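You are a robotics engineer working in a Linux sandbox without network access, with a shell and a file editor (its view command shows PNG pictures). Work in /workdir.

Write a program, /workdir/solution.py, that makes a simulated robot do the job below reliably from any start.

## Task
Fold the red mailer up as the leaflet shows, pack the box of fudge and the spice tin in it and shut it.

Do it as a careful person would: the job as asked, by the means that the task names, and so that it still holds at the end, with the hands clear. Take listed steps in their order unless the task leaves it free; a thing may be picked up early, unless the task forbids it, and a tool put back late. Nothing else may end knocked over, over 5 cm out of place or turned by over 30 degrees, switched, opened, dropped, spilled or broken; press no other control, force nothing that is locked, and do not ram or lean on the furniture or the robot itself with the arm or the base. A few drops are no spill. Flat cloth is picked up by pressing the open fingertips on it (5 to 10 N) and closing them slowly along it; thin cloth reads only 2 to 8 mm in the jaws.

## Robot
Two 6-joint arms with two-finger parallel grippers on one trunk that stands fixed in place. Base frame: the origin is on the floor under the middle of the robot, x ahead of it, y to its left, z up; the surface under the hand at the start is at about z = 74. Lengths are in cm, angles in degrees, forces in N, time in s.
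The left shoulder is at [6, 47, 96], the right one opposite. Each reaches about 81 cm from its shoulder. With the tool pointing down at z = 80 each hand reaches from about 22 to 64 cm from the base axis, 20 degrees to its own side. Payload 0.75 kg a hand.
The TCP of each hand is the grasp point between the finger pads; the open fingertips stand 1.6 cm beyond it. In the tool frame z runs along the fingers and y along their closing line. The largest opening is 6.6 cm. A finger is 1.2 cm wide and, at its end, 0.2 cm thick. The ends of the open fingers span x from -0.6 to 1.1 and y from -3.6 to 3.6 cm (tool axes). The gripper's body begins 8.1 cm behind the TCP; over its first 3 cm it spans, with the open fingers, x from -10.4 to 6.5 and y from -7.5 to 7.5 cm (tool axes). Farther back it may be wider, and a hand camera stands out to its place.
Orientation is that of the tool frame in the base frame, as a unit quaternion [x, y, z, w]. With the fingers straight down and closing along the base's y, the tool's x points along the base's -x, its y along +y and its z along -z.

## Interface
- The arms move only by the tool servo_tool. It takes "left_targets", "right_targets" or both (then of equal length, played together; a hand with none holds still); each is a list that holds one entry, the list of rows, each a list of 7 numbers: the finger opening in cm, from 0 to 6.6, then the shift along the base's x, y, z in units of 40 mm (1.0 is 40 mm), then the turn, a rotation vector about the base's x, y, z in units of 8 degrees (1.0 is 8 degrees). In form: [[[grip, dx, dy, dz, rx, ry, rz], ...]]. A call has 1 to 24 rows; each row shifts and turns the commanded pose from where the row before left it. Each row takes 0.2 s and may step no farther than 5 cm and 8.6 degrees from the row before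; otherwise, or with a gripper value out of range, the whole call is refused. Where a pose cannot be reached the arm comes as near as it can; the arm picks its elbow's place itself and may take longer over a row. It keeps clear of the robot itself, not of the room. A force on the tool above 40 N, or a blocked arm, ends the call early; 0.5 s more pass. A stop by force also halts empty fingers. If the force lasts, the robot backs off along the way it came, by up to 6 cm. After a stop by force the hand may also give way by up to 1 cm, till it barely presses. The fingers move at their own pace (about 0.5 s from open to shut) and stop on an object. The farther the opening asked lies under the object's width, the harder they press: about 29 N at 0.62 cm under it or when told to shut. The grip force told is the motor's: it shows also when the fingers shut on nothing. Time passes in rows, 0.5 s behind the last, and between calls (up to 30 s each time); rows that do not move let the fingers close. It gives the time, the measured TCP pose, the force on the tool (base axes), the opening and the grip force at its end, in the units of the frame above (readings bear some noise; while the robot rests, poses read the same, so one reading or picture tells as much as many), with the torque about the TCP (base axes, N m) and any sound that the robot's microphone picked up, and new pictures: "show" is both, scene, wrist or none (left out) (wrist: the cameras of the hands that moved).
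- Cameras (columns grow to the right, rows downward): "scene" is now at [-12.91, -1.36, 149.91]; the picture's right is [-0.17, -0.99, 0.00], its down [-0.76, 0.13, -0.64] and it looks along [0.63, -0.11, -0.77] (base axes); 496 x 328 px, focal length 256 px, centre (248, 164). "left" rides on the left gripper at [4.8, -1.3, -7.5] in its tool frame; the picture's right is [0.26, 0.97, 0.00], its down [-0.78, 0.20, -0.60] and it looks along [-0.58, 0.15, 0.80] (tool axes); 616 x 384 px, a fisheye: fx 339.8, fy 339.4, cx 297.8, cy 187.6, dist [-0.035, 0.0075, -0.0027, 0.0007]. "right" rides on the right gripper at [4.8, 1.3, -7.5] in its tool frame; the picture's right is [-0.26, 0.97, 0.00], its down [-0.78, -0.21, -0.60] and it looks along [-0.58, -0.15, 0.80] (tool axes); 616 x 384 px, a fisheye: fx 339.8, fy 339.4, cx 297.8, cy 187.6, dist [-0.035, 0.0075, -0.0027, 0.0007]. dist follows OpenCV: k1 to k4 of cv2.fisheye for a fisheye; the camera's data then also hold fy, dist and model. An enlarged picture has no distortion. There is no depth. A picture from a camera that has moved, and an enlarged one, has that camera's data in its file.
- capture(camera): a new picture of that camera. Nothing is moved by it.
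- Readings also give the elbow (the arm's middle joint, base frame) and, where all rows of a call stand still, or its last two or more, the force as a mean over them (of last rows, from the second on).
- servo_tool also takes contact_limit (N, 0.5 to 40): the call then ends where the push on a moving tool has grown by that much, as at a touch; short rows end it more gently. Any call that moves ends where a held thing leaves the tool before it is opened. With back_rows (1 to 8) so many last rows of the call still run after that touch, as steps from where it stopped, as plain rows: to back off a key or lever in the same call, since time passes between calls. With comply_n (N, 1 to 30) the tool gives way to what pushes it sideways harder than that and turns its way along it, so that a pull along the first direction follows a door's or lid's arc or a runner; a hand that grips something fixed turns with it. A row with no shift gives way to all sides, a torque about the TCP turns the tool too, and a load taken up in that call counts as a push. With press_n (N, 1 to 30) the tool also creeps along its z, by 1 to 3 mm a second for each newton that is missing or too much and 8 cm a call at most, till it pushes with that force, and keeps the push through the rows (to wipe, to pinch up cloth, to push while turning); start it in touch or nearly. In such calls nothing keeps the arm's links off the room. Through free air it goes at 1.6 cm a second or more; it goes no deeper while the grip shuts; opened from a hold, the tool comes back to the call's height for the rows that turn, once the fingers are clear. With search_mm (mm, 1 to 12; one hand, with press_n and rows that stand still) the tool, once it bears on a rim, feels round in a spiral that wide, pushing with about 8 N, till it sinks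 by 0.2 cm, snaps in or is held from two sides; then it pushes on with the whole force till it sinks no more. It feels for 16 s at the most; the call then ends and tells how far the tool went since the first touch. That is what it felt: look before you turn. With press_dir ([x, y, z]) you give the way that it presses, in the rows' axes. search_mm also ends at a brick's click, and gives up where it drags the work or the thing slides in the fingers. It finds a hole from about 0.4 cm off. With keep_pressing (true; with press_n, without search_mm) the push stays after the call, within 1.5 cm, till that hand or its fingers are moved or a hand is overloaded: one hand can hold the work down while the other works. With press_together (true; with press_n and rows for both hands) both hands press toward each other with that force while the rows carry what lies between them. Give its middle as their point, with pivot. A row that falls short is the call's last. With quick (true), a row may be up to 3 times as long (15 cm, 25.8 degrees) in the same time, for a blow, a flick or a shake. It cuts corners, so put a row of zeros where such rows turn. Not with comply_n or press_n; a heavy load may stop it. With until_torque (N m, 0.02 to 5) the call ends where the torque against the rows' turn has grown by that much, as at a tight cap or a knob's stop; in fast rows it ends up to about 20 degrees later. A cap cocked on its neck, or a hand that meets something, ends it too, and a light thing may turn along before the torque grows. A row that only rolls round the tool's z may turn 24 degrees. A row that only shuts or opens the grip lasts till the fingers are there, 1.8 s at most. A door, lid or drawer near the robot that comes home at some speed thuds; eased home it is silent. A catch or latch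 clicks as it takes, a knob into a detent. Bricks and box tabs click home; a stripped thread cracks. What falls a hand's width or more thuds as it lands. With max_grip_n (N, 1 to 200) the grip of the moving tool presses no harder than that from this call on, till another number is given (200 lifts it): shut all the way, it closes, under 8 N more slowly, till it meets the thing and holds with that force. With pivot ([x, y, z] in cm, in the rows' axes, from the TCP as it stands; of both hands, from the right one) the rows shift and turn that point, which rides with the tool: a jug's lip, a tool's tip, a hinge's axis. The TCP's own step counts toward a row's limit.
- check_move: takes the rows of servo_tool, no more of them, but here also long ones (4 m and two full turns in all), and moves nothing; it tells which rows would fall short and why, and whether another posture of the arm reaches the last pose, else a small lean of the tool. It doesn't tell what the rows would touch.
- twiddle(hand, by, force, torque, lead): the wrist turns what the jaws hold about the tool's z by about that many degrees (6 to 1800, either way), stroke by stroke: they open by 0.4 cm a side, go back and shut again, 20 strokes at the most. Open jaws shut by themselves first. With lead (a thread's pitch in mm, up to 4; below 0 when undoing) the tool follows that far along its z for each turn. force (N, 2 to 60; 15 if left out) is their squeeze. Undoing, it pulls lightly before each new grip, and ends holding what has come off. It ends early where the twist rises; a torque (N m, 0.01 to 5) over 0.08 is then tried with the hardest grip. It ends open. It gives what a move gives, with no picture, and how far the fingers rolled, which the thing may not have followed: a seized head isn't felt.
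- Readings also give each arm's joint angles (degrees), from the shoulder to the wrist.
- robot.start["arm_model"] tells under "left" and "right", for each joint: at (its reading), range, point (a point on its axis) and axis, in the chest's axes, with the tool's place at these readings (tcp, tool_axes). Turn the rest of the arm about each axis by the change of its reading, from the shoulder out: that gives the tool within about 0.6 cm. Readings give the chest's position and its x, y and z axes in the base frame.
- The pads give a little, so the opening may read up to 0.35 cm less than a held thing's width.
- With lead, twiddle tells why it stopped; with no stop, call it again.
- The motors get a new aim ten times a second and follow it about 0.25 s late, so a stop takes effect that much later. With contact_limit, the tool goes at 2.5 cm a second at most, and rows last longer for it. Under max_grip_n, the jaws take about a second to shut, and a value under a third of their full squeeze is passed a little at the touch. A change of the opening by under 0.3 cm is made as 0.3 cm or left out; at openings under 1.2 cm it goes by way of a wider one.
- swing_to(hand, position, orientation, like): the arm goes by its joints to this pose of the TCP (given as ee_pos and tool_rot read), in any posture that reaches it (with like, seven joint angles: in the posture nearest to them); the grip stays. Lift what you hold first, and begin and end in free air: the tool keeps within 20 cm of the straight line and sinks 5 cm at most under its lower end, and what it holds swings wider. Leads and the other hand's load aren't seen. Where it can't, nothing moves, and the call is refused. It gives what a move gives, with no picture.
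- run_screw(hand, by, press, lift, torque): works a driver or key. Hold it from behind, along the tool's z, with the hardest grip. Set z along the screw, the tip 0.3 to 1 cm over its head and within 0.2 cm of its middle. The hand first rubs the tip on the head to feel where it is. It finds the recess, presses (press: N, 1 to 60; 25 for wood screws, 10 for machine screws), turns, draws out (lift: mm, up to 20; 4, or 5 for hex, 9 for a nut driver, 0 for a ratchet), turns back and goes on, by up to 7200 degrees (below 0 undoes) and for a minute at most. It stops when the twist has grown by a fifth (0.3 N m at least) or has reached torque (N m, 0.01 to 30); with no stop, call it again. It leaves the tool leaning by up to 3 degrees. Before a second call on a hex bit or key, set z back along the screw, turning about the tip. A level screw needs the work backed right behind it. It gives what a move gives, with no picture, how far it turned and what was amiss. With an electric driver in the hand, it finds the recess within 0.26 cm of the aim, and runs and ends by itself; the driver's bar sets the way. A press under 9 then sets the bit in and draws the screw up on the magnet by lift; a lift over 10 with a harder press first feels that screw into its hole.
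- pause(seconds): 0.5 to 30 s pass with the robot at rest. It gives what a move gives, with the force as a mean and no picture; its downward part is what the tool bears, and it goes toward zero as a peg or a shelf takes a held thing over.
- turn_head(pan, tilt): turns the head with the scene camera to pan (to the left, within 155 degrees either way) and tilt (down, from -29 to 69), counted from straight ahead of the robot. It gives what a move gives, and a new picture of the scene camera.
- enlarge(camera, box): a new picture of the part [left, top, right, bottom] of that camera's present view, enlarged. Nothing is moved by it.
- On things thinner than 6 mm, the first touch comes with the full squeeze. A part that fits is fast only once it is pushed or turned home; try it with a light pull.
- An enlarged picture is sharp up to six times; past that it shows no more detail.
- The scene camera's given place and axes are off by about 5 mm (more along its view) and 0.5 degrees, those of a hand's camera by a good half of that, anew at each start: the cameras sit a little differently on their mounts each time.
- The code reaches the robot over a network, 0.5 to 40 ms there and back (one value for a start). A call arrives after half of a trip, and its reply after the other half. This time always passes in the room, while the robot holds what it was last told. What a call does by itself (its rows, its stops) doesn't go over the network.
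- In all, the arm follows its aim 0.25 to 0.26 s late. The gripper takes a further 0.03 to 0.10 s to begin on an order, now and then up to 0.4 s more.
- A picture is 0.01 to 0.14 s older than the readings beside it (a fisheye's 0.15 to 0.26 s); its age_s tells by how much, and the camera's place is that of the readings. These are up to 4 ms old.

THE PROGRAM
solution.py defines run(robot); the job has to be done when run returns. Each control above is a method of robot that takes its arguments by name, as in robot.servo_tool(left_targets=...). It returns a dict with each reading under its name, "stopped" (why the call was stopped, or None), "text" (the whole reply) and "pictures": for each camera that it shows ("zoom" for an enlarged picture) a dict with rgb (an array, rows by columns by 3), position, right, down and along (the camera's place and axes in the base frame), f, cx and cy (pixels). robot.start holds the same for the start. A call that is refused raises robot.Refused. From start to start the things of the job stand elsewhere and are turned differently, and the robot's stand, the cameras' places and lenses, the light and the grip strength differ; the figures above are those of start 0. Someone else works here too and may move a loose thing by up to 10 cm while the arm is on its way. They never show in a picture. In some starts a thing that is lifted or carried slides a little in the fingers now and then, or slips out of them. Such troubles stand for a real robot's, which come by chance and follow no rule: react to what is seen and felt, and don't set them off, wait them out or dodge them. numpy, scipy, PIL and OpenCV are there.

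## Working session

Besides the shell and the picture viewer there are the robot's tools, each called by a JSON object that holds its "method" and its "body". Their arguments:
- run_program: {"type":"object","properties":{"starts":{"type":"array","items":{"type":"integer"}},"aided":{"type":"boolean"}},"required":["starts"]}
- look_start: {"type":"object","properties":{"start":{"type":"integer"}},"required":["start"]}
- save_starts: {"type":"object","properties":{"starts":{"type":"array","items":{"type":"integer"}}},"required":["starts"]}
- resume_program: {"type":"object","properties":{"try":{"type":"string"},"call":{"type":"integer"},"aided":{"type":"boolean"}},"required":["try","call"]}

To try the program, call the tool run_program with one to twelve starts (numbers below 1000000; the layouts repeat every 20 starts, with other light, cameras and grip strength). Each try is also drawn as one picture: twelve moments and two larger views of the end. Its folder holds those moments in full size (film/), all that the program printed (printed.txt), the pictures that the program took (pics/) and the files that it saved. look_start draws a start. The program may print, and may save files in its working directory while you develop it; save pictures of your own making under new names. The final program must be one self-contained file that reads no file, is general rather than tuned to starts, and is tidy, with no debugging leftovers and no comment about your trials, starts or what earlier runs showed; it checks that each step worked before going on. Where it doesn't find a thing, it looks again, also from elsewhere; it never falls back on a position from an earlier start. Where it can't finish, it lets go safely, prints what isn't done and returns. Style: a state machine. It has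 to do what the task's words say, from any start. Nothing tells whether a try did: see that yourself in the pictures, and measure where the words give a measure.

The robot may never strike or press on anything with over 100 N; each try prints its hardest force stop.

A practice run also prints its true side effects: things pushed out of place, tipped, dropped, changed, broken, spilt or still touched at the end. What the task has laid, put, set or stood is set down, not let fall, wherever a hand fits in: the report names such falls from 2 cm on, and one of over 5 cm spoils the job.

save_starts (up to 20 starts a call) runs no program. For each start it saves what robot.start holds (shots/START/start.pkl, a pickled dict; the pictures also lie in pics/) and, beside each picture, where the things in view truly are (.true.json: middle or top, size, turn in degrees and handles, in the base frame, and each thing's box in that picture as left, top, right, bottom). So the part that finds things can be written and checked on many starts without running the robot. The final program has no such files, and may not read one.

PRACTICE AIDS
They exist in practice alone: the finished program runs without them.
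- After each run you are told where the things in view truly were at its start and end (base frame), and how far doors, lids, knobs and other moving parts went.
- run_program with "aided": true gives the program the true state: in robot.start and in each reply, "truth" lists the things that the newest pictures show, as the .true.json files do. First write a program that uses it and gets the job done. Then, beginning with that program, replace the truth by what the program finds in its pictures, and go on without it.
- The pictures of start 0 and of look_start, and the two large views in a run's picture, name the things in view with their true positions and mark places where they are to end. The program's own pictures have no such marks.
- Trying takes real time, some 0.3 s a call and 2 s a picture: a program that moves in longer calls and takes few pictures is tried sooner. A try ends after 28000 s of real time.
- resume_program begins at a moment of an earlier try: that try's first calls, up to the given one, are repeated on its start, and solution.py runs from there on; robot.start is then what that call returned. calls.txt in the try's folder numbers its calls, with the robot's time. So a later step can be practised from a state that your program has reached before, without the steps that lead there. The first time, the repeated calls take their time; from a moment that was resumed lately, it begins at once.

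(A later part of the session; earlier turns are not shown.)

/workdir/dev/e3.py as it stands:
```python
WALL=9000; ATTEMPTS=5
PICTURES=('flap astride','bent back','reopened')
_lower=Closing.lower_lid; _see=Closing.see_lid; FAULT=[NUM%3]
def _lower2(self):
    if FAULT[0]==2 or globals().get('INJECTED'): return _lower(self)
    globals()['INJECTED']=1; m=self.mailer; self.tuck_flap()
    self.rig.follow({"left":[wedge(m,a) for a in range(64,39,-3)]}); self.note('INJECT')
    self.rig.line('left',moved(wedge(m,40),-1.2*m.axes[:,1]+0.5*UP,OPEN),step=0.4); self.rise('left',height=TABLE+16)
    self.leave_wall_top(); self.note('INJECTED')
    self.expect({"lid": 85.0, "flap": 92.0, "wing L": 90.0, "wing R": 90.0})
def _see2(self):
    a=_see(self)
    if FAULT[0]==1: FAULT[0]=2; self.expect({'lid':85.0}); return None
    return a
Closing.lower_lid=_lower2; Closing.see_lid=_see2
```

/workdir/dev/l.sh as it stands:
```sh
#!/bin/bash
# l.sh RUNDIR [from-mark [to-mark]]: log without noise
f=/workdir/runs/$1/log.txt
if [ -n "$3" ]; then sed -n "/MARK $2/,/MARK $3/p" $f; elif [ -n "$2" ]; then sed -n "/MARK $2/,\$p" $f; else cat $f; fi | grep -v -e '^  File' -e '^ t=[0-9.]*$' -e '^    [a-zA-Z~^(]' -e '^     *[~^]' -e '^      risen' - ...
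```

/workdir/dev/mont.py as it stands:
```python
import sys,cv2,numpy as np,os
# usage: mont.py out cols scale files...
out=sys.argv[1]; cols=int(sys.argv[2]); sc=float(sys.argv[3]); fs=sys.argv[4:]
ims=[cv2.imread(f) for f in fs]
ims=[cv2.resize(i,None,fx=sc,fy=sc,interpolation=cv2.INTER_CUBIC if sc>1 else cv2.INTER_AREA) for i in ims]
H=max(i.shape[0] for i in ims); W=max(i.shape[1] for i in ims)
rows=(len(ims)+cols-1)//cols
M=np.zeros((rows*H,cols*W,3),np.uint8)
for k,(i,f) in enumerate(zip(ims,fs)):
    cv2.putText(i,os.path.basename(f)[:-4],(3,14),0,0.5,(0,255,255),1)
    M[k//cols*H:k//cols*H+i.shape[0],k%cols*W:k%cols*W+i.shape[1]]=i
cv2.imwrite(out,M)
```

```bash
cd /workdir; for s in 162 163 165 166 168 172 178; do echo "== $s"; sed -n '/INJECTED/,$p' runs/059_start$s/log.txt | grep -e INJECTED -e "^lid seen" -e "^Trouble" -e "^pressed" -e "^flap " -e "^bent" -e "^reopened" -e "^Not" -e "MARK" -e "stop" | sed -e 's/ e([-0-9. ]*)//g' -e 's/|| dge=([^)]*)//' -e 's/|| tin=([^)]*)//' -e 's/| [lr] ([-0-9. ]*) F([-0-9 ]*) g[0-9.]*//g' | cut -c1-170 | head -24; done
```

```text
== 162
INJECTED t=1086.1   | back ear R 89.5 | flap 67.3 | front ear R 89.5 | lid 37.0 | outer R 89.6
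#### MARK press_home t 1096.8 call 644 wall 2801 cpu 25 (35.4 6.7 -100.9)
lid seen 62 0.29 t=1096.8  
pressed t=1123.7     || M=(40.0, 4.1, 74.1, -105.0, 0) | back 91.2 | flap 76.4 | lid 76.2
lid seen 46 0.39 t=1127.4 
Trouble at 'press the lid home': the lid did not stay down.
#### MARK press_home t 1134.1 call 665 wall 2907 cpu 27 (39.8 3.9 -106.0)
lid seen 46 0.40 t=1134.1  
pressed t=1161.3     || M=(43.5, 1.5, 74.1, -106.0, 0) | flap 63.3 | front 91.2 | lid 85.0 | top L 83.4
lid seen 54 0.54 t=1166.2 
Trouble at 'press the lid home': the lid did not stay down.
#### MARK press_home t 1172.7 call 685 wall 3009 cpu 29 (43.4 1.4 -106.7)
lid seen 54 0.54 t=1172.7  
#### MARK open_lid t 1174.5 call 688 wall 3015 cpu 29 (43.4 1.4 -106.7)
lid seen 54 0.54 t=1174.5
flap astride t=1201.5  | wing L 101.3
flap pinched t=1203.2  | back 89.9 | flap 59.4 | lid 53.8 | wing L 91.9
Trouble at 'tuck in the flap, which came out again': a way is out of the left hand's reach.
#### MARK open_lid t 1224.0 call 715 wall 3134 cpu 31 (43.5 2.1 -108.5)
lid seen 86 0.36 t=1224.0  
#### MARK press_home t 1225.7 call 718 wall 3137 cpu 32 (43.5 2.1 -108.5)
lid seen 78 0.36 t=1225.7
pressed t=1253.1     || M=(46.1, 0.1, 74.1, -105.0, 0) | back 91.2 | flap 61.3 | front 91.2 | lid 85.3
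lid seen 54 0.57 t=1257.8 
== 163
INJECTED t=1077.9   || M=(36.4, 12.3, 74.1, -90.0, 0) | back ear R 89.5 | flap 63.4 | front ear R 89.5 | lid 38.8 | outer R 89.6
#### MARK press_home t 1088.5 call 647 wall 2929 cpu 25 (36.4 11.9 -89.8)
lid seen 58 0.32 t=1088.5  
pressed t=1115.3     || M=(40.4, 10.0, 74.1, -92.0, 0) | flap 71.7 | lid 80.9
lid seen 48 0.45 t=1118.8 
Trouble at 'press the lid home': the lid did not stay down.
#### MARK press_home t 1125.3 call 668 wall 3038 cpu 27 (41.0 9.9 -93.5)
lid seen 48 0.44 t=1125.3  
pressed t=1152.1     || M=(44.2, 8.5, 74.1, -91.0, 0) | flap 61.1 | front 91.2 | lid 85.3
lid seen 54 0.51 t=1155.4 
Trouble at 'press the lid home': the lid did not stay down.
#### MARK press_home t 1161.7 call 687 wall 3146 cpu 29 (44.4 8.3 -92.6)
lid seen 54 0.50 t=1161.7  
#### MARK open_lid t 1163.4 call 690 wall 3150 cpu 29 (44.4 8.3 -92.6)
lid seen 54 0.51 t=1163.4
flap astride t=1190.3     || M=(44.5, 8.9, 74.1, -91.0, 0) | front 90.6 | wing L 101.8
flap pinched t=1192.0  | flap 58.3 | wing L 91.7
bent back t=1203.6     || M=(44.8, 8.9, 74.1, -93.0, 0) | back 87.2 | flap 72.4 | inner R 96.7 | lid -23.4 | top R 82.8 | wing L 93.1
reopened t=1212.7     | back 89.4 | back ear R 89.5 | flap 59.5 | inner R 95.6 | lid 3.5 | outer R 89.6 | top R 83.7 | wing L 91.7
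#### MARK shut_lid t 1224.2 call 720 wall 3293 cpu 31 (45.1 8.7 -93.9)
flap t=1289.6     || M=(34.4, 10.3, 74.2, -95.0, 0) | flap 114.8 | lid -1.3
      >> stopped in row 3 (left hand): the force on the tool passed its limit at 50 N (the readings are from after the stop); the commanded pose is now the measured one
Trouble at 'fold the wings and the flap in and shut the lid': stopped in row 3 (left hand): the force on the tool passed its limit at 50 N (the readings are from after th
#### MARK shut_lid t 1327.0 call 776 wall 3553 cpu 33 (37.2 14.5 -98.1)
== 165
INJECTED t=1190.6   || M=(37.9, 9.1, 74.1, -102.0, 0) | back 89.4 | back ear R 89.5 | flap 66.9 | lid 40.9 | outer R 89.6
#### MARK press_home t 1201.1 call 716 wall 3080 cpu 30 (37.1 8.9 -101.1)
lid seen 70 0.32 t=1201.1  
pressed t=1228.2     || M=(41.4, 6.3, 74.1, -104.0, 0) | back 90.6 | flap 73.6 | lid 80.8
lid seen 48 0.49 t=1232.7 
Trouble at 'press the lid home': the lid did not stay down.
#### MARK press_home t 1239.5 call 738 wall 3172 cpu 32 (41.3 6.4 -105.5)
lid seen 48 0.49 t=1239.5  
pressed t=1266.6     || M=(44.0, 4.1, 74.1, -102.0, 0) | back 91.2 | flap 61.2 | front 91.2 | lid 85.3
lid seen 54 0.64 t=1270.9 
Trouble at 'press the lid home': the lid did not stay down.
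#### MARK press_home t 1277.3 call 758 wall 3271 cpu 33 (43.8 4.5 -103.0)
lid seen 54 0.64 t=1277.3  
#### MARK open_lid t 1279.1 call 761 wall 3275 cpu 34 (43.8 4.5 -103.0)
lid seen 54 0.65 t=1279.1
flap astride t=1306.1  | front 90.6 | inner R 95.6 | top R 83.7
flap pinched t=1307.9  | back 90.4 | flap 60.7 | lid 51.8
bent back t=1319.7    || M=(44.6, 4.5, 74.2, -104.0, 1) | back 88.0 | flap 76.8 | inner R 93.6 | lid -27.5 | top R 85.7
reopened t=1329.0     || M=(44.6, 4.4, 74.1, -104.0, 0) | back 89.4 | back ear R 89.5 | flap 60.1 | lid 2.8 | outer R 89.6
#### MARK shut_lid t 1339.8 call 790 wall 3425 cpu 35 (44.3 4.6 -104.5)
      >> stopped in row 4 (left hand): the force on the tool passed its limit at 46 N (the readings are from after the stop); the commanded pose is now the measured one
Trouble at 'fold the wings and the flap in and shut the lid': stopped in row 4 (left hand): the force on the tool passed its limit at 46 N (the readings are from after th
#### MARK shut_lid t 1371.0 call 804 wall 3483 cpu 36 (44.8 1.8 -109.3)
flap t=1438.2     || M=(37.2, 9.4, 74.2, -97.0, 0) | flap 116.5 | lid -1.3
== 166
INJECTED t=1293.9     || M=(36.9, 8.9, 74.1, -102.0, 0) | back ear R 89.5 | flap 65.6 | lid 37.7 | outer R 89.6
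#### MARK press_home t 1304.3 call 792 wall 3517 cpu 32 (36.0 9.0 -100.8)
lid seen 90 0.30 t=1304.3  
pressed t=1330.9     || M=(40.6, 5.7, 74.1, -105.0, 0) | flap 77.6 | lid 76.1
lid seen 86 0.46 t=1334.5 
Trouble at 'press the lid home': the lid did not stay down.
#### MARK press_home t 1341.2 call 813 wall 3611 cpu 34 (40.4 5.9 -106.4)
lid seen 86 0.46 t=1341.2  
pressed t=1368.1     || M=(44.2, 2.9, 74.1, -107.0, 0) | flap 64.8 | front 91.2 | lid 84.7
lid seen 54 0.48 t=1372.8 
Trouble at 'press the lid home': the lid did not stay down.
#### MARK press_home t 1379.2 call 833 wall 3703 cpu 35 (43.9 3.2 -107.8)
lid seen 54 0.48 t=1379.2  
pressed t=1406.2     || M=(47.5, 0.7, 74.1, -107.0, 0) | back 91.2 | flap 61.3 | lid 85.3 | wing R 102.8
lid seen 54 0.60 t=1410.9 
Trouble at 'press the lid home': the lid did not stay down.
#### MARK press_home t 1417.3 call 853 wall 3785 cpu 37 (47.2 1.0 -107.7)
lid seen 54 0.59 t=1417.3  
#### MARK open_lid t 1419.1 call 856 wall 3789 cpu 38 (47.2 1.0 -107.7)
lid seen 54 0.59 t=1419.1
flap astride t=1445.8   || M=(47.7, 1.0, 74.1, -107.0, 0)
flap pinched t=1447.6  | back 90.1 | flap 60.2
Trouble at 'tuck in the flap, which came out again': a way is out of the left hand's reach.
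#### MARK open_lid t 1468.4 call 883 wall 3901 cpu 39 (47.4 1.6 -109.6)
== 168
INJECTED t=1101.6    || M=(39.9, 10.7, 74.1, -99.0, 0) | back 89.3 | back ear R 89.5 | flap 67.1 | front ear R 89.5 | lid 38.6 | outer R 89.6
#### MARK press_home t 1112.1 call 652 wall 2908 cpu 27 (38.6 10.5 -96.8)
lid seen 64 0.25 t=1112.1  
pressed t=1138.8     || M=(43.9, 8.5, 74.1, -103.0, 0) | flap 77.8 | lid 75.1
lid seen 76 0.30 t=1142.5 
Trouble at 'press the lid home': the lid did not stay down.
#### MARK press_home t 1149.1 call 673 wall 3006 cpu 29 (43.0 8.3 -102.9)
lid seen 76 0.30 t=1149.1  
pressed t=1175.8     || M=(47.6, 6.7, 74.1, -104.0, 0) | flap 69.0 | front 90.7 | lid 83.4
lid seen 52 0.49 t=1180.4 
Trouble at 'press the lid home': the lid did not stay down.
#### MARK press_home t 1186.6 call 693 wall 3101 cpu 31 (46.8 6.5 -104.9)
lid seen 52 0.48 t=1186.6  
pressed t=1213.6     || M=(51.1, 5.0, 74.1, -104.0, 0) | flap 61.7 | lid 85.2
lid seen 92 0.40 t=1218.2 
Trouble at 'press the lid home': the lid did not stay down.
#### MARK press_home t 1224.4 call 713 wall 3193 cpu 32 (50.3 4.9 -104.7)
lid seen 92 0.40 t=1224.4  
pressed t=1251.6     || M=(54.5, 3.6, 74.1, -104.0, 0) | flap 61.5
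lid seen 84 0.41 t=1256.4 
Trouble at 'press the lid home': the lid did not stay down.
#### MARK press_home t 1262.5 call 733 wall 3291 cpu 34 (53.6 3.4 -104.7)
lid seen 84 0.43 t=1262.5  
Trouble at 'press the lid home': the left hand cannot reach [50.4  5.  86.4].
== 172
INJECTED t=1164.3     || M=(34.3, 6.4, 74.1, -102.0, 0) | back ear R 89.5 | flap 68.8 | front ear R 89.5 | lid 40.7 | outer R 89.6
#### MARK press_home t 1174.8 call 707 wall 3073 cpu 27 (34.0 6.3 -101.2)
lid seen 90 0.23 t=1174.8  
pressed t=1201.7     || M=(37.3, 3.2, 74.1, -106.0, 0) | back 90.9 | flap 79.5 | lid 76.2
lid seen 46 0.44 t=1206.3 
Trouble at 'press the lid home': the lid did not stay down.
#### MARK press_home t 1213.0 call 729 wall 3170 cpu 28 (37.5 3.2 -107.5)
lid seen 46 0.43 t=1213.0  
pressed t=1240.3     || M=(40.6, 0.7, 74.1, -111.0, 0) | flap 69.5 | front 91.0 | lid 83.7
lid seen 52 0.56 t=1245.1 
Trouble at 'press the lid home': the lid did not stay down.
#### MARK press_home t 1251.4 call 749 wall 3272 cpu 30 (40.6 0.8 -111.8)
lid seen 52 0.56 t=1251.4  
#### MARK open_lid t 1253.0 call 752 wall 3276 cpu 31 (40.6 0.8 -111.8)
lid seen 52 0.56 t=1253.0
flap astride t=1279.7  
flap pinched t=1281.4  || M=(41.0, 1.1, 74.1, -111.0, 0) | flap 60.8 | lid 54.0
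Trouble at 'tuck in the flap, which came out again': a way is out of the left hand's reach.
#### MARK open_lid t 1301.9 call 779 wall 3390 cpu 32 (41.0 1.3 -111.9)
lid seen 50 0.48 t=1301.9  
#### MARK press_home t 1303.5 call 782 wall 3394 cpu 33 (41.0 1.3 -111.9)
lid seen 50 0.48 t=1303.5
pressed t=1330.5     || M=(44.2, -1.2, 74.1, -114.0, 0) | back 91.2 | flap 67.6 | lid 84.3
lid seen 52 0.50 t=1335.4 
== 178
INJECTED t=1133.1   | back ear R 89.5 | flap 66.5 | lid 37.1
#### MARK press_home t 1143.6 call 678 wall 3078 cpu 29 (36.0 6.2 -101.4)
lid seen 62 0.31 t=1143.6  
pressed t=1170.5     || M=(40.4, 3.6, 74.1, -107.0, 0) | flap 78.0 | lid 75.1
lid seen 86 0.47 t=1174.3  | lid 45.7
Trouble at 'press the lid home': the lid did not stay down.
#### MARK press_home t 1181.0 call 699 wall 3180 cpu 31 (40.3 3.5 -107.9)
lid seen 86 0.47 t=1181.0  
pressed t=1208.2     || M=(43.4, 1.0, 74.1, -109.0, 0) | flap 63.5 | front 91.2 | lid 85.0
lid seen 52 0.49 t=1213.2 
Trouble at 'press the lid home': the lid did not stay down.
#### MARK press_home t 1219.6 call 719 wall 3280 cpu 33 (43.4 0.9 -109.9)
lid seen 52 0.49 t=1219.6  
pressed t=1246.8     || M=(46.8, -0.9, 74.1, -111.0, 0) | flap 62.5 | lid 85.1 | wing R 102.8
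lid seen 54 0.55 t=1251.5 
Trouble at 'press the lid home': the lid did not stay down.
#### MARK press_home t 1257.8 call 739 wall 3399 cpu 34 (46.7 -1.0 -111.4)
lid seen 54 0.53 t=1257.8  
#### MARK open_lid t 1259.5 call 742 wall 3403 cpu 35 (46.7 -1.0 -111.4)
lid seen 54 0.53 t=1259.5
flap astride t=1286.3   || M=(47.2, -0.4, 74.1, -110.0, 0) | front 90.6 | wing L 92.4
flap pinched t=1288.0   || M=(47.3, -0.4, 74.1, -111.0, 0) | flap 59.8 | wing L 91.7
Trouble at 'tuck in the flap, which came out again': a way is out of the left hand's reach.
#### MARK open_lid t 1309.7 call 770 wall 3516 cpu 36 (47.1 -0.6 -110.8)
```

```bash
cd /workdir; grep -n -A22 "^def flap_pinch\|^def wedge\|^def on_lid\|^def lid_front\|^def wall_top" src/f_poses.py | head -120; grep -n "FLAP_IN\|TUCKED\|FLAP_ANGLE" src/*.py | head; ls runs/059_start165 runs/059_start165/pics | tail -30
```

```text
152:def wall_top(m):
153-    """The fingertips on top of the right wall, clear of the lid's way."""
154-    return tips_at(m.at(8.7, -2.0, 6.8), frame(m, (33, 0), (1, 0), (0, 1)), 0.5)
155-
156-
157-def wing_sweep(m, side, steps):
158-    """The sweep of a wing, with the fingers coming nearly level from its side."""
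159-    s, (R, t) = SIDES[side], m.panel_poses()["lid"]
160-    out, up, ahead = s * R[:, 0], R[:, 1], R[:, 2]
161-    tool = tool_frame(-out * sind(72) - up * cosd(72), ahead)
162-    return sweep_round(R @ [s * 7.75, 18.2, 0] + t, out, ahead, tool if tool[2, 0] < 0 else tool @ rot_z(180), steps)
163-
164-
165-def lid_frame(m, lean):
166-    """Tool axes for the left hand over the lid; lean is toward the back."""
167-    return from_rotvec(-lean * m.axes[:, 0]) @ frame(m, (-18, 0), (0, 1), (1, 0))
168-
169-
170-def flap_sweep(m):
171-    """A pose beside the flap, then the sweep."""
172-    R, t = m.panel_poses()["lid"]
173-    sweep = sweep_round(R @ [FLAP_SPOT, 22.38, 0] + t, R[:, 1], R[:, 2], lid_frame(m, 0), FLAP_SWEEP)
174-    return [moved(sweep[0], -9 * R[:, 0]), *sweep]
--
177:def wedge(m, lid, flap=FLAP_ANGLE, slack=0.0):
178-    """One fingertip on the folded flap and the other on the back of the lid, or behind it by some slack."""
179-    poses = m.changed(angles={"lid": lid, "flap": flap}).panel_poses()
180-    front, ridge = (R @ [FLAP_SPOT, v, -CARD / 2] + t for (R, t), v in ((poses["flap"], 25.9), (poses["lid"], 22.38)))
181-    R, normal = lid_frame(m, -min(16.0, lid / 3)), poses["lid"][0][:, 2]
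182-    return tips_at(front, R, min(OPEN, slack + abs((ridge - front) @ normal / (R[:, 1] @ normal))), -m.axes[:, 1])
183-
184-
185:def on_lid(m, lid, reach, lean, opening=OPEN):
186-    """The open hand with its rear fingertip on the lid."""
187-    R, t = m.changed(angles={"lid": lid}).panel_poses()["lid"]
188-    return tips_at(R @ [FLAP_SPOT, 11.9 + reach, -CARD / 2] + t, lid_frame(m, lean), opening, m.axes[:, 1])
189-
190-
191:def flap_pinch(m, lid, flap, depth, opening):
192-    """The flap's left edge some way between the fingers of a hand that comes level from that side."""
193-    R, t = m.changed(angles={"lid": lid, "flap": flap}).panel_poses()["flap"]
194-    tool = tool_frame(R[:, 0] * cosd(6) + R[:, 1] * sind(6), R[:, 2])
195-    return tips_at(R @ [depth - 7.1, 26.6, 0] + t, tool if tool[:, 0] @ R[:, 1] > 0 else tool @ rot_z(180), opening)
196-
197-
198:def lid_front(m):
199-    return tips_at(m.at(0, -3.6, 6.8), lid_frame(m, 5))
200-
201-
202-def grasp_at(item, pitch, opening=OPEN):
203-    """The pads beside an item's middle; the fisheye is on its +x side and the hand leans the other way."""
204-    R = hand_frame(-pitch * item.R[:, 0], item.R[:, 1], item.R[:, 0])
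205-    return item.p - R @ PAD, R, opening
206-
207-
208-def packed(m, goods, back=0.0):
209-    """An item just over its place in the box, tilted so that the hand leans away from the near wall."""
210-    u, v, tilt = PACKED[goods]
211-    return Item(goods, m.at(u, v - back, CARD + goods.height / 2 + 0.4), m.axes @ rot_y(tilt) @ rot_z(90))
src/f_poses.py:19:FRONT_CREASE, EAR_CREASE, FRONT_REST, BACK_HALFWAY, FLAP_ANGLE = 149.0, 162.0, 86.0, 37.0, 114.0
src/f_poses.py:30:FLAP_SPOT, FLAP_IN, TUCKED = 0.5, 62, 67
src/f_poses.py:177:def wedge(m, lid, flap=FLAP_ANGLE, slack=0.0):
src/g_plan.py:58:        return flap_sweep(m) + [wedge(m, 48), wedge(m, TUCKED), on_lid(m, 88, 6.8, 6), lid_front(m)]
src/k_lid.py:51:        self.expect({"flap": FLAP_ANGLE - 3})
src/k_lid.py:74:        for flap in FLAP_ANGLE + np.array([0, 4, 8]):
src/k_lid.py:75:            for angles in (range(42, 49, 3), range(51, 59, 2), range(59, TUCKED + 1, 2)):
src/k_lid.py:80:            if self.rig["left"].pose[0][2] < wedge(m, TUCKED, flap)[0][2] + 0.9:
src/k_lid.py:82:            self.rig.follow({"left": [wedge(m, angle, flap) for angle in range(TUCKED - 3, 39, -3)]})
src/k_lid.py:91:        for steps in (((TUCKED, 5.5, -12, 5.6), (TUCKED + 3, 6.0, -6)), ((80, 6.4, 0), (88, 6.8, 6))):
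861_zoom.json
861_zoom.png
868_zoom.json
868_zoom.png
876_zoom.json
876_zoom.png
881_zoom.json
881_zoom.png
883_zoom.json
883_zoom.png
885_zoom.json
885_zoom.png
888_zoom.json
888_zoom.png
898_zoom.json
898_zoom.png
902_right.json
902_right.png
903_zoom.json
903_zoom.png
917_zoom.json
917_zoom.png
931_zoom.json
931_zoom.png
932_scene.json
932_scene.png
933_zoom.json
933_zoom.png
946_zoom.json
946_zoom.png
```

```bash
cd /workdir; ls -la --time-style=full-iso runs/059_start160/{log.txt,calls.txt} runs/059_start179/log.txt runs/058*/log.txt dev/e3.py | cut -c25-; for r in 052 053 059; do grep -h "^lid seen" runs/${r}_start*/log.txt | awk '{print $3,$4}' | tr '\n' ';'; echo; done | cut -c1-900; grep -n -A42 "def look" src/h_moves.py
```

```text
   782 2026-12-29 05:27:20.328712153 +0000 dev/e3.py
 16918 1970-01-01 00:00:00.000000000 +0000 runs/059_start160/calls.txt
 38932 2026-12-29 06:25:20.560898386 +0000 runs/059_start160/log.txt
 33288 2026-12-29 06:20:39.340888107 +0000 runs/059_start179/log.txt
92 0.90;90 0.90;90 0.88;90 0.91;90 0.89;90 0.91;92 0.89;90 0.91;90 0.90;90 0.89;90 0.88;90 0.89;
90 0.89;90 0.88;90 0.88;90 0.90;90 0.92;54 0.70;54 0.70;54 0.69;54 0.69;90 0.90;90 0.88;90 0.91;
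68 0.30;86 0.39;86 0.39;50 0.54;50 0.52;50 0.54;92 0.30;96 0.31;52 0.46;52 0.45;54 0.50;88 0.89;92 0.89;62 0.29;46 0.39;46 0.40;54 0.54;54 0.54;54 0.54;86 0.36;78 0.36;54 0.57;54 0.56;54 0.57;80 0.33;58 0.32;48 0.45;48 0.44;54 0.51;54 0.50;54 0.51;78 0.88;80 0.85;80 0.86;82 0.86;86 0.90;90 0.89;70 0.32;48 0.49;48 0.49;54 0.64;54 0.64;54 0.65;90 0.30;86 0.46;86 0.46;54 0.48;54 0.48;54 0.60;54 0.59;54 0.59;84 0.38;84 0.38;54 0.60;84 0.92;90 0.93;64 0.25;76 0.30;76 0.30;52 0.49;52 0.48;92 0.40;92 0.40;84 0.41;84 0.43;90 0.23;46 0.44;46 0.43;52 0.56;52 0.56;52 0.56;50 0.48;50 0.48;52 0.50;52 0.51;52 0.51;46 0.30;62 0.31;86 0.47;86 0.47;52 0.49;52 0.49;54 0.55;54 0.53;54 0.53;52 0.49;52 0.50;52 0.43;86 0.92;92 0.87;
19:    def look(self, *hands, slack=0.8, loose=()):
20-        """Bring the mailer's place and its loose creases up to date; with little slack it must not have moved far."""
21-        before = self.mailer
22-        self.mailer = self.eyes.follow_mailer(before, hands, slack, dict(loose))
23-        if slack < 1.0 and apart(before, self.mailer) > 4.0:
24-            raise Trouble("the mailer is not where it was")
25-
26-    def rest_pose(self, hand):
27-        s = -MIRROR[hand]
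28-        return np.array([31.0, 5.0 + 27.0 * s, 95.0]), hand_frame([0, 0, 0], [1, 0, 0], [0, -s, 0]), self.rig[hand].grip
29-
30-    def rise(self, *hands, height=84.0, **options):
31-        """Up until the fingertips are at a height: straight, or slanting as little as the other hand and the arms' reach allow."""
32-        low = [self.rig[hand] for hand in hands if self.rig[hand].tips[2] < height - 0.5]
33-        for ahead, aside in ((0, 0), (0, 0.15), (0.2, 0.15), (0, 0.4), (0.4, 0.4), (0, 0.8)) if low else ():
34-            ways = {arm.hand: through([arm.pose, moved(arm.pose, (height - arm.tips[2]) * np.array([ahead, -aside * MIRROR[arm.hand], 1.0]))], 2.5) for arm in low}
35-            if not self.rig.hindrance(ways):
36-                self.rig.follow(ways, free=True, **options)
37-                return
38-        if low:
39-            raise Trouble("found no way up for the hands")
40-
41-    def leeway(self, pose, other):
42-        """How far a hand keeps from the other hand, the robot's platform, the mailer and the things on the table."""
43-        return min(hands_gap(pose, other), platform_gap(pose), self.mailer.clearance([pose]), self.room.gap(hand_cloud(pose)))
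44-
45-    def route(self, hand, goal, other=None, held=None):
46-        """A way through free air, straight by the joints or round by some roomy poses.
47-
48-        held is a carried item in the tool's axes; it is kept low, but clear of the table.
49-        """
50-        arm, other = self.rig[hand], other or self.rig[OTHER[hand]].pose
51-        start, s, load, card = arm.target, MIRROR[hand], held and held.points, self.mailer.standing()
52-        floor = min((p + R @ TIP)[2] for p, R, _ in (start, goal)) - 0.5
53-
54-        def aloft(pose):
55-            p, R, _ = pose
56-            return moved(pose, UP * max(0.0, floor - (p + R @ TIP)[2], TABLE + 2.3 - (p + load @ R.T)[:, 2].min() if held else 0.0))
57-
58-        def leeway(pose):
59-            if not held:
60-                return self.leeway(pose, other)
61-            points = pose[0] + load @ pose[1].Tls: cannot access 'runs/058*/log.txt': No such file or directory
```

```bash
cd /workdir; W=200 dev/l.sh 059_start163 open_lid | grep -v "^   look" | sed -e 's/|| dge=([^)]*)//' -e 's/|| tin=([^)]*)//' | head -70
```

```text
#### MARK open_lid t 1163.4 call 690 wall 3150 cpu 29 (44.4 8.3 -92.6)
lid seen 54 0.51 t=1163.4
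wall top held t=1180.8 | l (31.23 31.45 19.42) F(-1 0 0) g1.60 | r (42.26 0.10 6.74) F(-6 -8 17) g0.63   || M=(44.4, 8.8, 74.1, -91, 0)
flap astride t=1190.3 | l (37.77 13.54 11.10) F(-3 2 2) g3.38 | r (42.36 0.18 6.74) F(-5 -6 16) g0.65   || M=(44.5, 8.9, 74.1, -91, 0) 
flap pinched t=1192.0 | l (37.71 13.49 11.25) F(1 -1 0) g0.17 | flap 58.3 | wing L 91.7
bent back t=1203.6 | l (52.40 13.06 18.95) F(-6 3 4) g0.19 | r (42.46 0.29 6.72) F(-3 -4 16) g0.67   || M=(44.8, 8.9, 74.1, -93, 0) | b
reopened t=1212.7 | l (46.40 19.76 19.27) F(2 -0 -1) g2.58 | r (42.28 -2.24 9.43) F(3 3 -1) g0.59   | back 89.4 | back ear R 89.5 | fla
#### MARK shut_lid t 1224.2 call 720 wall 3293 cpu 31 (45.1 8.7 -93.9)
carried t=1243.0 | l (34.66 17.82 3.77) F(3 -4 -0) g0.84 | r (30.86 -21.80 19.91) F(1 2 -1) g0.59   || M=(34.2, 8.5, 74.2, -94, 0)
sweeping t=1268.2 | l (30.99 31.79 19.72) F(2 0 0) g3.04 | r (39.13 -3.63 12.86) F(3 2 -3) g5.38
sweeping t=1270.0 | r (39.35 -2.30 13.00) F(-2 -2 0) g6.16
sweeping t=1271.8 | r (38.89 -0.51 12.98) F(-3 -2 2) g6.16
wing pinched t=1275.5 | r (39.99 3.15 12.86) F(1 1 -3) g0.40   || M=(34.2, 10.1, 74.2, -94, 0) | lid -6.7 | wing R 172.0
flap t=1289.6 | l (38.67 9.05 16.06) F(6 -4 3) g3.53 | r (39.51 3.36 12.94) F(-2 -0 -3) g0.38   || M=(34.4, 10.3, 74.2, -95, 0) | flap 
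   wedge lag (0.38 -0.08 0.24)
lid left t=1293.4 | l (38.38 8.95 16.01) F(2 -1 1) g3.48 | r (38.86 -4.89 12.88) F(3 2 -3) g4.96   || M=(35.2, 10.2, 74.1, -92, 0) | flap
wall top held t=1305.0 | l (38.19 8.95 16.11) F(0 -1 1) g3.46 | r (33.61 1.76 6.96) F(-1 -9 16) g0.40   || M=(35.3, 10.3, 74.1, -92, 0) |
      >> stopped in row 3 (left hand): the force on the tool passed its limit at 50 N (the readings are from after the stop); the commanded pose is now the measured one
Trouble at 'fold the wings and the flap in and shut the lid': stopped in row 3 (left hand): the force on the tool passed its limit at 50 N (the readings are from after the stop); the commanded pose is
   at shut_lid > _lower2 > lower_lid > tuck_flap > insist > follow
trouble t=1310.3 | l (35.88 9.29 14.28) F(-1 1 -0) g4.01   || M=(35.2, 10.4, 74.2, -92, 0) | back 90.2 | back ear R 90.2 | flap 115.0 | i
   poor fit [66] (0.24)
#### MARK shut_lid t 1327.0 call 776 wall 3553 cpu 33 (37.2 14.5 -98.1)
lid held t=1339.5 | l (43.29 18.54 12.84) F(-3 2 1) g0.46 | r (30.96 -21.89 20.03) F(2 2 -0) g2.03   || M=(37, 12.5, 74.2, -97, 0) | li
   poor fit [95] (0.13)
sweeping t=1352.0 | l (43.38 18.44 12.81) F(-2 2 2) g0.44 | r (41.28 0.21 12.66) F(1 -0 -2) g5.43   || M=(37.1, 12.4, 74.1, -97, 0) | b
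sweeping t=1353.6 | r (41.07 1.41 12.71) F(-1 -2 1) g6.21
sweeping t=1355.4 | r (40.66 3.11 12.78) F(-3 -3 1) g6.21
wing pinched t=1359.2 | r (42.02 6.53 12.69) F(1 1 0) g0.53   || M=(37.1, 12.4, 74.2, -96, 0) | wing R 172.0
lid left t=1362.9 | l (44.92 26.86 12.83) F(-4 -0 2) g4.01 | r (42.13 6.57 12.80) F(2 1 0) g0.51   || M=(37.5, 12.6, 74.2, -100, 0) | l
flap t=1382.0 | l (41.46 11.15 15.88) F(3 -2 2) g3.55   || M=(37.8, 12.6, 74.2, -101, 1) | flap 115.0 | lid 0.4
   wedge lag (-0.03 -0.14 0.06)
lid left t=1385.5 | r (40.11 -2.91 12.73) F(2 1 -3) g5.04   || M=(38, 12.6, 74.1, -101, 0) | flap 112.6 | lid 2.4 | wing R 103.5
wall top held t=1396.7 | l (41.33 11.18 15.95) F(1 1 2) g3.46 | r (34.66 4.84 7.29) F(-4 -8 16) g0.55   || M=(38.1, 12.9, 74.1, -101, 
   lead (0.42 0.45 -0.09)
lowering t=1405.0 | l (36.45 12.31 10.87) F(-3 -2 -1) g3.93 | r (34.74 4.98 7.25) F(-2 -5 15) g0.51   || M=(38.3, 13, 74.1, -101, 0) |
   lead (0.42 0.45 -0.09)
lowering t=1407.2 | l (36.43 12.47 9.42) F(-2 1 7) g4.48  | flap 115.0 | lid 58.5
   lead (-0.14 0.19 -0.16)
lowering t=1412.5 | l (36.62 12.56 7.91) F(-2 3 6) g5.47 | flap 113.2 | lid 69.1
shutting t=1414.0 | l (35.02 12.68 8.47) F(-1 2 2) g6.59 | back 91.2 | flap 104.6 | lid 69.7
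shutting t=1415.5 | l (34.48 12.78 8.28) F(1 3 12) g6.59 | flap 99.8 | lid 78.3
shutting t=1419.0 | r (34.33 2.67 9.87) F(2 3 -3) g0.59 | back ear R 89.5 | outer R 89.6 | wing L 104.6
#### MARK press_home t 1430.1 call 832 wall 3836 cpu 35 (38.3 12.6 -101.6)
lid seen 78 0.88 t=1430.1 | l (30.95 31.76 19.58) F(0 -1 -0) g6.59 | r (31.03 -21.95 19.82) F(2 2 -1) g0.59
pressed t=1456.7 | l (35.10 13.43 8.10) F(-0 3 10) g0.00 | r (30.91 -22.11 19.96) F(1 1 -1) g0.59   || M=(38.2, 12.9, 74.1, -102, 0) |
lid seen 80 0.85 t=1460.4 | l (30.92 31.38 19.68) F(2 -2 -1) g0.00
Trouble at 'press the lid home': the lid did not stay down.
   at press_home
trouble t=1460.4
#### MARK press_home t 1466.7 call 852 wall 3912 cpu 37 (38.5 12.8 -102.5)
lid seen 80 0.86 t=1466.7 | l (31.04 31.25 19.56) F(-2 1 0) g1.60 | r (31.05 -21.74 19.68) F(-2 -2 1) g2.19
pressed t=1493.3 | l (35.46 13.45 8.08) F(-1 4 14) g0.00 | r (31.15 -21.50 19.66) F(-1 -0 1) g2.19   || M=(38.2, 12.9, 74.1, -102, 0) 
lid seen 82 0.86 t=1497.9 | l (30.70 31.58 19.90) F(3 -2 1) g0.00
Trouble at 'press the lid home': the lid did not stay down.
   at press_home
trouble t=1497.9
Not done: press the lid home, and all that follows.
END t 1503.1 calls 871 wall 3995
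```

```bash
cd /workdir; cat src/e_eyes.py | sed -n 1,140p; grep -n "^def \|^class " src/d_sight.py
```

```text
Fit = namedtuple("Fit", "mailer shifts counts mismatch")


class Eyes:
    """The cameras, with their errors taken out."""

    def __init__(self, rig):
        self.rig = rig
        self.head = None
        self.shift = np.zeros(6)
        self.gains = dict.fromkeys(("scene", *HANDS), 1.0)

    def turn_head(self, pan, tilt):
        self.head, self.shift = smoothed(self.rig.call("turn_head", pan=pan, tilt=tilt)["pictures"]["scene"]), np.zeros(6)
        return self.head

    def scene(self):
        return shifted(smoothed(self.rig.call("capture", camera="scene")["pictures"]["scene"], self.gains["scene"]), self.shift)

    def zoom(self, centre, radius):
        """An enlarged picture round a point."""
        camera, (rows, columns) = shifted(self.head, self.shift), self.head["rgb"].shape[:2]
        x, y = project(camera, centre)
        r = camera["f"] * radius / ((centre - camera["position"]) @ camera["along"])
        box = [max(0, x - 1.5 * r), max(0, y - r), min(columns, x + 1.5 * r), min(rows, y + r)]
        picture = self.rig.call("enlarge", camera="scene", box=[int(round(b)) for b in box])["pictures"]["zoom"]
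        return shifted(smoothed(picture, self.gains["scene"]), self.shift)

    def overview(self):
        return self.zoom(np.array([38.0, 0.0, TABLE]), 42)

    def hand(self, hand):
        picture = smoothed(self.rig.call("capture", camera=hand)["pictures"][hand], self.gains[hand])
        return self.rig[hand].camera(picture, self.rig[hand].q)

    def calibrate(self, blank, aside):
        """Look at the flat blank from several sides with both hands, which end at the poses `aside`; returns where it lies."""
        rig, centre = self.rig, blank.at(0, 2)
        self.shift, self.gains, views = np.zeros(6), dict.fromkeys(self.gains, 1.0), []
        for roll, inward, ahead, height in ((0, 0, 0, 90), (55, 0, 10, 86), (55, 25, -10, 88), (-35, 10, -15, 85), (-35, -15, 15, 89)):
            goals = {}
            for hand in HANDS:
                s = -MIRROR[hand]
                R = rot_x(-s * inward) @ rot_y(ahead) @ rot_z(-s * roll) @ tool_frame(-UP, [0, 1, 0])
                p = np.array([max(centre[0] - 1 - 3 * (roll < 0), PLATFORM_EDGE + 8), centre[1] + s * (16 if roll > 0 else 12), height])
                for _ in range(30):
                    if rig[hand].can_reach([(p, R, OPEN)], 6):
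                        break
                    p = p + unit((np.array([36, 26 * s, height]) - p))
                goals[hand] = (p, R, OPEN)
            rig.travel(goals, settle=2, show="wrist")
            views += [(hand, rig[hand].q.copy(), smoothed(rig.reply["pictures"][hand])) for hand in HANDS]
        rig.travel(aside)
        views.append(("scene", None, self.zoom(blank.at(0, 7), 24)))
        for name in self.gains:
            gains = [table_gains(picture, blank) for own, _, picture in views if own == name]
            self.gains[name] = np.median([g for g in gains if g is not None] or [np.ones(3)], 0)
        blank, self.shift, good = calibrate(rig, [(name, q, smoothed(picture, self.gains[name])) for name, q, picture in views], blank)
        print("   calibration", good)  # dev
        if min(good["left"], good["right"]) < 3 or not good["scene"]:
            raise Trouble("could not calibrate the cameras on the blank")
        return blank

    def fit_mailer(self, mailer, views, slack, loose):
        """Fit the mailer to a new enlarged picture and some hands' views; returns what `track` does, and the mismatch."""
        cameras = [self.zoom(mailer.at(0, 5, 2), 20), *views]
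        for name, doubt in loose.items():
            if doubt > 6:
                mailer = scan(mailer, cameras, name, 2.5 * doubt)
        doubts = [[0.03] * 6] + [[0.2] * 3 + [0.15] * 3] * len(views)
        mailer, shifts, counts = track(mailer, cameras, doubts, slack, {name: min(doubt, 6) for name, doubt in loose.items()})
        return Fit(mailer, shifts, counts, mismatch(mailer, cameras[0]))

    def follow_mailer(self, mailer, hands, slack, loose):
        """Where the mailer is now; each hand that looks also corrects its own place."""
        views = [self.hand(hand) for hand in hands]
        fit = self.fit_mailer(mailer, views, slack, loose)
        if fit.counts[0] < 95 or fit.mismatch > 0.12:
            print("   poor fit", fit.counts, f1(fit.mismatch, 2))  # dev
            found = find_mailer(self.scene(), mailer, 42)
            if found:
                fit = max(fit, self.fit_mailer(found, views, 1.5, loose), key=lambda fit: fit.counts[0])
        self.last = fit[1:]  # dev
        if fit.counts[0] < 55:
            raise Trouble("lost sight of the mailer")
        for hand, view, shift, count in zip(hands, views, fit.shifts[1:], fit.counts[1:]):
            arm = self.rig[hand]
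            if count >= 25:
                arm.base = arm.base + shift[:3] + np.cross(np.radians(shift[3:]), arm.tips - view["position"])
        return fit.mailer
11:def is_even(view):
17:def is_cream(rgb):
21:def is_blue(rgb):
25:def shade(rgb):
31:def top_view(camera, height=0.0):
38:def stamp(outlines, yaw, radius):
48:def grown(cells, by):
53:def overlap(cells, shape):
58:def best_place(yaws, scores):
65:def find_mailer(camera, mailer, turn):
81:def table_gains(picture, blank):
95:class Item:
135:def disc(point, radius):
139:def find_item(camera, goods, region):
165:def fit_item(camera, item, doubt):
190:def footprint(outlines):
198:class Distances:
211:class Room:
```

```bash
cd /workdir; ls runs/059_start160/pics | grep png | tail -22 | tr '\n' ' '; ls runs/059_start168/pics | grep png | tail -22| tr '\n' ' '; python3 dev/mont.py /tmp/m.png 3 0.7 runs/059_start160/pics/64[5-9]_zoom.png runs/059_start160/pics/66[2-5]_zoom.png runs/059_start168/pics/65[2-5]_zoom.png; cat dev/off.py | head -40
```

```text
732_zoom.png 737_zoom.png 739_zoom.png 740_zoom.png 742_zoom.png 743_zoom.png 748_right.png 749_zoom.png 757_zoom.png 768_zoom.png 770_zoom.png 771_zoom.png 773_zoom.png 774_zoom.png 786_zoom.png 787_zoom.png 792_zoom.png 794_zoom.png 795_zoom.png 806_zoom.png 807_zoom.png 812_zoom.png 718_scene.png 719_zoom.png 720_zoom.png 725_zoom.png 727_zoom.png 728_zoom.png 739_zoom.png 740_zoom.png 745_zoom.png 747_zoom.png 748_zoom.png 760_zoom.png 761_zoom.png 766_zoom.png 768_zoom.png 769_zoom.png 780_zoom.png 781_zoom.png 786_zoom.png 788_zoom.png 789_zoom.png 794_zoom.png # offline helper: the sources on a nominal robot
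import glob,pickle,itertools,sys,json
exec(''.join(open(f).read() for f in sorted(glob.glob('/workdir/src/[a-y]_*.py'))))
np.set_printoptions(precision=2,suppress=True,linewidth=200)
def f1(v,n=1): return '('+' '.join(f'{x:.{n}f}' for x in np.atleast_1d(v))+')'
class R0: start=pickle.load(open('/workdir/shots/0/start.pkl','rb'))
rig=Rig(R0); rig0=Rig(R0)
import PIL.Image
def load_pic(path):
    d=json.load(open(path+'.json')); d['rgb']=np.array(PIL.Image.open(path+'.png').convert('RGB')); return d
def hand_cam(path,hand,gains=1.0):
    "camera with the arm's calibration applied; the tool pose is got back from the picture's camera pose"
    pic=smoothed(load_pic(path),gains); ref=in_axes(smoothed(R0.start['pictures'][hand]),*rig0[hand].read_pose)
    A=lambda c: np.column_stack([c[k] for k in ('right','down','along')])
    R=A(pic)@A(ref).T; p=pic['position']-R@ref['position']; q=inverse(hand,p,R); rig[hand].q=q
    return rig[hand].camera(pic,q)
def show_fit(c,item,doubt,out='/tmp/m.png',zoom=1.6):
    global find_edges
    fe=find_edges; last={}
    def spy(cam,*a):
        r=fe(cam,*a); last['r']=r; last['c']=cam; print(len(r[0]),'of',len(a[0]),end='; '); return r
    find_edges=spy; f=fit_item(c,item,doubt); find_edges=fe
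    im=cv2.resize(np.clip(last['c']['image'],0,255).astype(np.uint8)[...,::-1].copy(),None,fx=zoom,fy=zoom)
    for it,col in ((item,(255,0,0)),(f,(0,255,255))):
        if it:
            for x in project(c,it.p+it.silhouette(c['position'])[0]@it.R.T): cv2.circle(im,tuple(((x+.5)*zoom).astype(int).tolist()),1,col,-1)
    for x in last['r'][1]: cv2.circle(im,tuple(((x+.5)*zoom).astype(int).tolist()),2,(0,0,255),-1)
    cv2.imwrite(out,im); print(f and (f.p,f.yaw)); return f
def load_state(n,t=None):
    "the Job as pickled at a mark"
    global rig
    class U(pickle.Unpickler):
        def persistent_load(s,pid): return None if pid=='ROBOT' else globals()[pid]
    fs=sorted(glob.glob(f'/workdir/dev/state/{n}_*.pkl'),key=lambda f: abs(float(f.split('_')[-1][:-4])-(t or 0)))
    J=U(open(fs[0],'rb')).load()[0]; rig=J.rig; return J
```

```bash
cd /workdir; for s in 160 168 161; do ls runs/059_start$s/pics | grep png | tail -48 | tr '\n' ' '; echo; done; grep -n "^ *64[0-9]\|^ *65[0-2]" runs/059_start160/calls.txt; cat dev/aid2.py | head -70
```

```text
616_zoom.png 617_zoom.png 624_zoom.png 631_zoom.png 637_zoom.png 642_zoom.png 644_zoom.png 646_zoom.png 650_zoom.png 654_zoom.png 656_zoom.png 658_zoom.png 662_zoom.png 673_zoom.png 677_right.png 678_zoom.png 699_zoom.png 700_zoom.png 710_zoom.png 711_scene.png 712_zoom.png 713_zoom.png 718_zoom.png 720_zoom.png 721_zoom.png 731_zoom.png 732_zoom.png 737_zoom.png 739_zoom.png 740_zoom.png 742_zoom.png 743_zoom.png 748_right.png 749_zoom.png 757_zoom.png 768_zoom.png 770_zoom.png 771_zoom.png 773_zoom.png 774_zoom.png 786_zoom.png 787_zoom.png 792_zoom.png 794_zoom.png 795_zoom.png 806_zoom.png 807_zoom.png 812_zoom.png 
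588_scene.png 593_right.png 595_right.png 601_right.png 604_right.png 605_zoom.png 606_right.png 620_zoom.png 621_zoom.png 628_zoom.png 635_zoom.png 641_zoom.png 646_zoom.png 648_zoom.png 650_zoom.png 654_zoom.png 658_zoom.png 660_zoom.png 662_zoom.png 666_zoom.png 677_zoom.png 681_right.png 682_zoom.png 706_zoom.png 707_zoom.png 717_zoom.png 718_scene.png 719_zoom.png 720_zoom.png 725_zoom.png 727_zoom.png 728_zoom.png 739_zoom.png 740_zoom.png 745_zoom.png 747_zoom.png 748_zoom.png 760_zoom.png 761_zoom.png 766_zoom.png 768_zoom.png 769_zoom.png 780_zoom.png 781_zoom.png 786_zoom.png 788_zoom.png 789_zoom.png 794_zoom.png 
485_zoom.png 492_left.png 493_zoom.png 509_left.png 510_zoom.png 557_zoom.png 559_scene.png 565_zoom.png 572_zoom.png 587_right.png 588_zoom.png 608_right.png 609_zoom.png 657_zoom.png 659_scene.png 664_left.png 666_left.png 672_left.png 675_left.png 676_zoom.png 677_left.png 687_zoom.png 688_zoom.png 689_scene.png 694_left.png 696_left.png 702_left.png 705_left.png 706_zoom.png 707_left.png 721_zoom.png 722_zoom.png 728_zoom.png 733_zoom.png 735_zoom.png 737_zoom.png 741_zoom.png 745_zoom.png 747_zoom.png 749_zoom.png 753_zoom.png 764_zoom.png 768_right.png 769_zoom.png 791_zoom.png 792_zoom.png 804_zoom.png 805_zoom.png 
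640:640 1072.2 s servo_tool
641:641 1073.9 s servo_tool
642:642 1075.6 s servo_tool
643:643 1080.6 s servo_tool
644:644 1085.2 s servo_tool
645:645 1086.2 s pause
646:646 1086.2 s enlarge
647:647 1086.2 s enlarge
648:648 1088.8 s servo_tool
649:649 1089.8 s servo_tool
650:650 1091.0 s servo_tool
651:651 1093.1 s servo_tool
652:652 1094.8 s servo_tool

_report=report
def report(r,tag=''):
    T=truth(r)
    for n in ('box of fudge','spice tin'):
        if n in T:
            M=(*T[n]['centre'],T[n].get('yaw'),T[n].get('tilt'))
            if SEEN.get(n)!=M: tag+=f' || {n[-3:]}={M}'; SEEN[n]=M
    _report(r,tag)
def _note(self,tag):
    o=say(self.rig,tag)
    if tag in globals().get('PICTURES',()) or globals().get('PICTURES')=='all': self.eyes.zoom(self.mailer.at(0,4,3),17)
    report(self.rig.reply,o)
_look=Moves.look
def _look2(self,*hands,**k):
    old=self.mailer
    try: _look(self,*hands,**k)
    finally:
        m=self.mailer; sh,cnt,mis=getattr(self.eyes,'last',([],[],0)); T=truth(self.rig.reply); M=T.get('red mailer')
        o=f"   look {''.join(h[0] for h in hands)} {m.x:.2f} {m.y:.2f} {m.yaw:.1f} moved {m.x-old.x:.2f} {m.y-old.y:.2f} {m.yaw-old.yaw:.1f} n={cnt} mis={mis:.2f} "+' '.join(f1(s[:3],2) for s in sh[1:])
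        if M: o+=f" ERR {m.x-M['centre'][0]:.2f} {m.y-M['centre'][1]:.2f} {wrap(m.yaw-M['yaw']):.1f}"
        o+=' '+', '.join(f"{n} {m.angles[n]:.0f}/{T.get(n,{}).get('now','?')}" for n in k.get('loose') or {})
        report(self.rig.reply,o)
Moves.note=_note; Moves.look=_look2
CALLS=[0]
class _P(pickle.Pickler):
    def persistent_id(self,o):
        if o is FUDGE: return 'FUDGE'
        if o is TIN: return 'TIN'
        if o is ROBOT: return 'ROBOT'
        if isinstance(o,type) and globals().get(o.__name__) is o: return o.__name__
class _U(pickle.Unpickler):
    def persistent_load(self,pid): return globals()[pid]
def mark(J,tag):
    rig=J.rig; rig.call('pause',seconds=0.5); t=rig.reply['t']; m=J.mailer
    print('#### MARK',tag,'t',t,'call',CALLS[0],'wall',round(time.time()-T0),'cpu',round(time.process_time()),m and f1([m.x,m.y,m.yaw]),flush=True); rig.reply=None
    with open(f'/workdir/dev/state/{NUM}_{t:.1f}.pkl','wb') as f: _P(f).dump((J,tag,CALLS[0]))
import time, glob, functools
T0=time.time()
def _marked(f):
    @functools.wraps(f)
    def g(self):
        if self.room and not globals().pop('RESUMED',0): mark(self,f.__name__)
        return f(self)
    return g
STATES=[n for n,f in vars(Job).items() if callable(f) and f.__doc__ and f.__doc__[0].islower()]
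for _n in STATES: setattr(Job,_n,_marked(getattr(Job,_n)))
def run(robot):
    global ROBOT,RESUMED
    ROBOT=robot; t=robot.start['t']
    if t==0: J=Job(Rig(robot))
    else:
        f=min(glob.glob(f'/workdir/dev/state/{NUM}_*.pkl'),key=lambda f: abs(float(f.split('_')[-1][:-4])-t)); print('resuming',f,t)
        J,tag,CALLS[0]=_U(open(f,'rb')).load(); J.rig.reply=robot.start; RESUMED=1
        for a in J.rig.arms.values(): a.read(robot.start)
        if 'on_resume' in globals(): on_resume(J)
        first=J.survey
        def again():
            del J.survey
            return getattr(J,tag)
        J.survey=again
    J.run(); print('END t',J.rig.time,'calls',CALLS[0],'wall',round(time.time()-T0))
_call=Rig.call
def _logged(self,tool,**a):
    r=_call(self,tool,**a); CALLS[0]+=1
    odd=[l for l in r.get('text','').split('\n') if l.strip() and not any(l.startswith(k) for k in ('t:','left_','right_','chest','head','left joints','right joints','picture','stops so far')) and 'it has an f, cx' not in l and l.strip()!='taken']
    if odd or globals().get('VERBOSE'):
        hs=[h for h in HANDS if h+'_targets' in a]
        print(f"   [{tool} t={r.get('t')} rows={len(a[hs[0]+'_targets'][0]) if hs else 0}]",*[f"{h[0]} tips={self[h].tips} F={self[h].force} g={self[h].width}" for h in hs],*['\n      >> '+l[:400] for l in odd])
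    return r
```

```bash
cd /workdir; grep -n -A32 "^def scan\|^def mismatch\|^def track" src/d_calib.py | head -150
```

```text
167:def track(mailer, cameras, doubts, slack, loose):
168-    """Fit the mailer's silhouette to some pictures.
169-
170-    doubts: how far each camera may be off; slack: how far the mailer may have moved (cm);
171-    loose: how far some creases may be off. Returns the mailer, each camera's shift and its count of fitting edge points.
172-    """
173-    names, first = list(loose), 3 + len(loose)
174-    doubt = np.concatenate([[slack, slack, 5 * slack], list(loose.values()), *doubts])
175-
176-    def state(y):
177-        return (mailer.changed(y[:3], {name: mailer.angles[name] + d for name, d in zip(names, y[3:])}),
178-                [shifted(camera, shift) for camera, shift in zip(cameras, y[first:].reshape(-1, 6))])
179-
180-    def misfit(y):
181-        m, seen = state(y)
182-        return np.concatenate([((project(camera, m.edges(camera["position"], which)[0]) - edge) * across).sum(1) / blur
183-                               for camera, (which, edge, across) in zip(seen, matches)])
184-
185-    x = np.zeros(len(doubt))
186-    for reach in [r for r in (2.4, 1.8, 1.3, 0.9, 0.6, 0.4, 0.25, 0.15, 0.15) if r <= max(0.6, 1.5 * slack)]:
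187-        m, seen = state(x)
188-        matches, blur = [], max(1.0, 4 * reach)
189-        for camera in seen:
190-            which = m.silhouette(camera["position"])
191-            rim = m.edges(camera["position"], which)
192-            pixels = reach * camera["f"] / np.percentile(np.linalg.norm(rim[0] - camera["position"], axis=1), 25)
193-            found, edge, across = find_edges(camera, *rim, int(np.clip(pixels, 3, 45)), is_red, is_backdrop, redness)
194-            matches.append((which[found], edge, across))
195-        x, _, errors = robust_fit(misfit, x, doubt, (1.5,))
196-    errors = np.split(np.abs(errors), np.cumsum([len(match[0]) for match in matches]))
197-    return state(x)[0], x[first:].reshape(-1, 6), [int((e < 1.5).sum()) for e in errors[:-1]]
198-
199-
--
217:def scan(mailer, cameras, name, span):
218-    """The mailer with one crease at its best angle within a span."""
219-    angles = mailer.angles[name] + np.arange(-span, span + 1, 2.5)
220-    return best_match([mailer.changed(angles={name: angle}) for angle in angles[angles > -4]], cameras,
221-                      lambda m: 3 * abs(m.angles[name] - mailer.angles[name]))
222-
223-
224:def mismatch(mailer, camera):
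225-    """The share of the mailer's expected picture in which the table is seen instead."""
226-    mask = covered(mailer, camera) > 0
227-    red, green = is_red(camera["image"])[mask].sum(), is_green(camera["image"])[mask].sum()
228-    return green / (red + green + 1)
```

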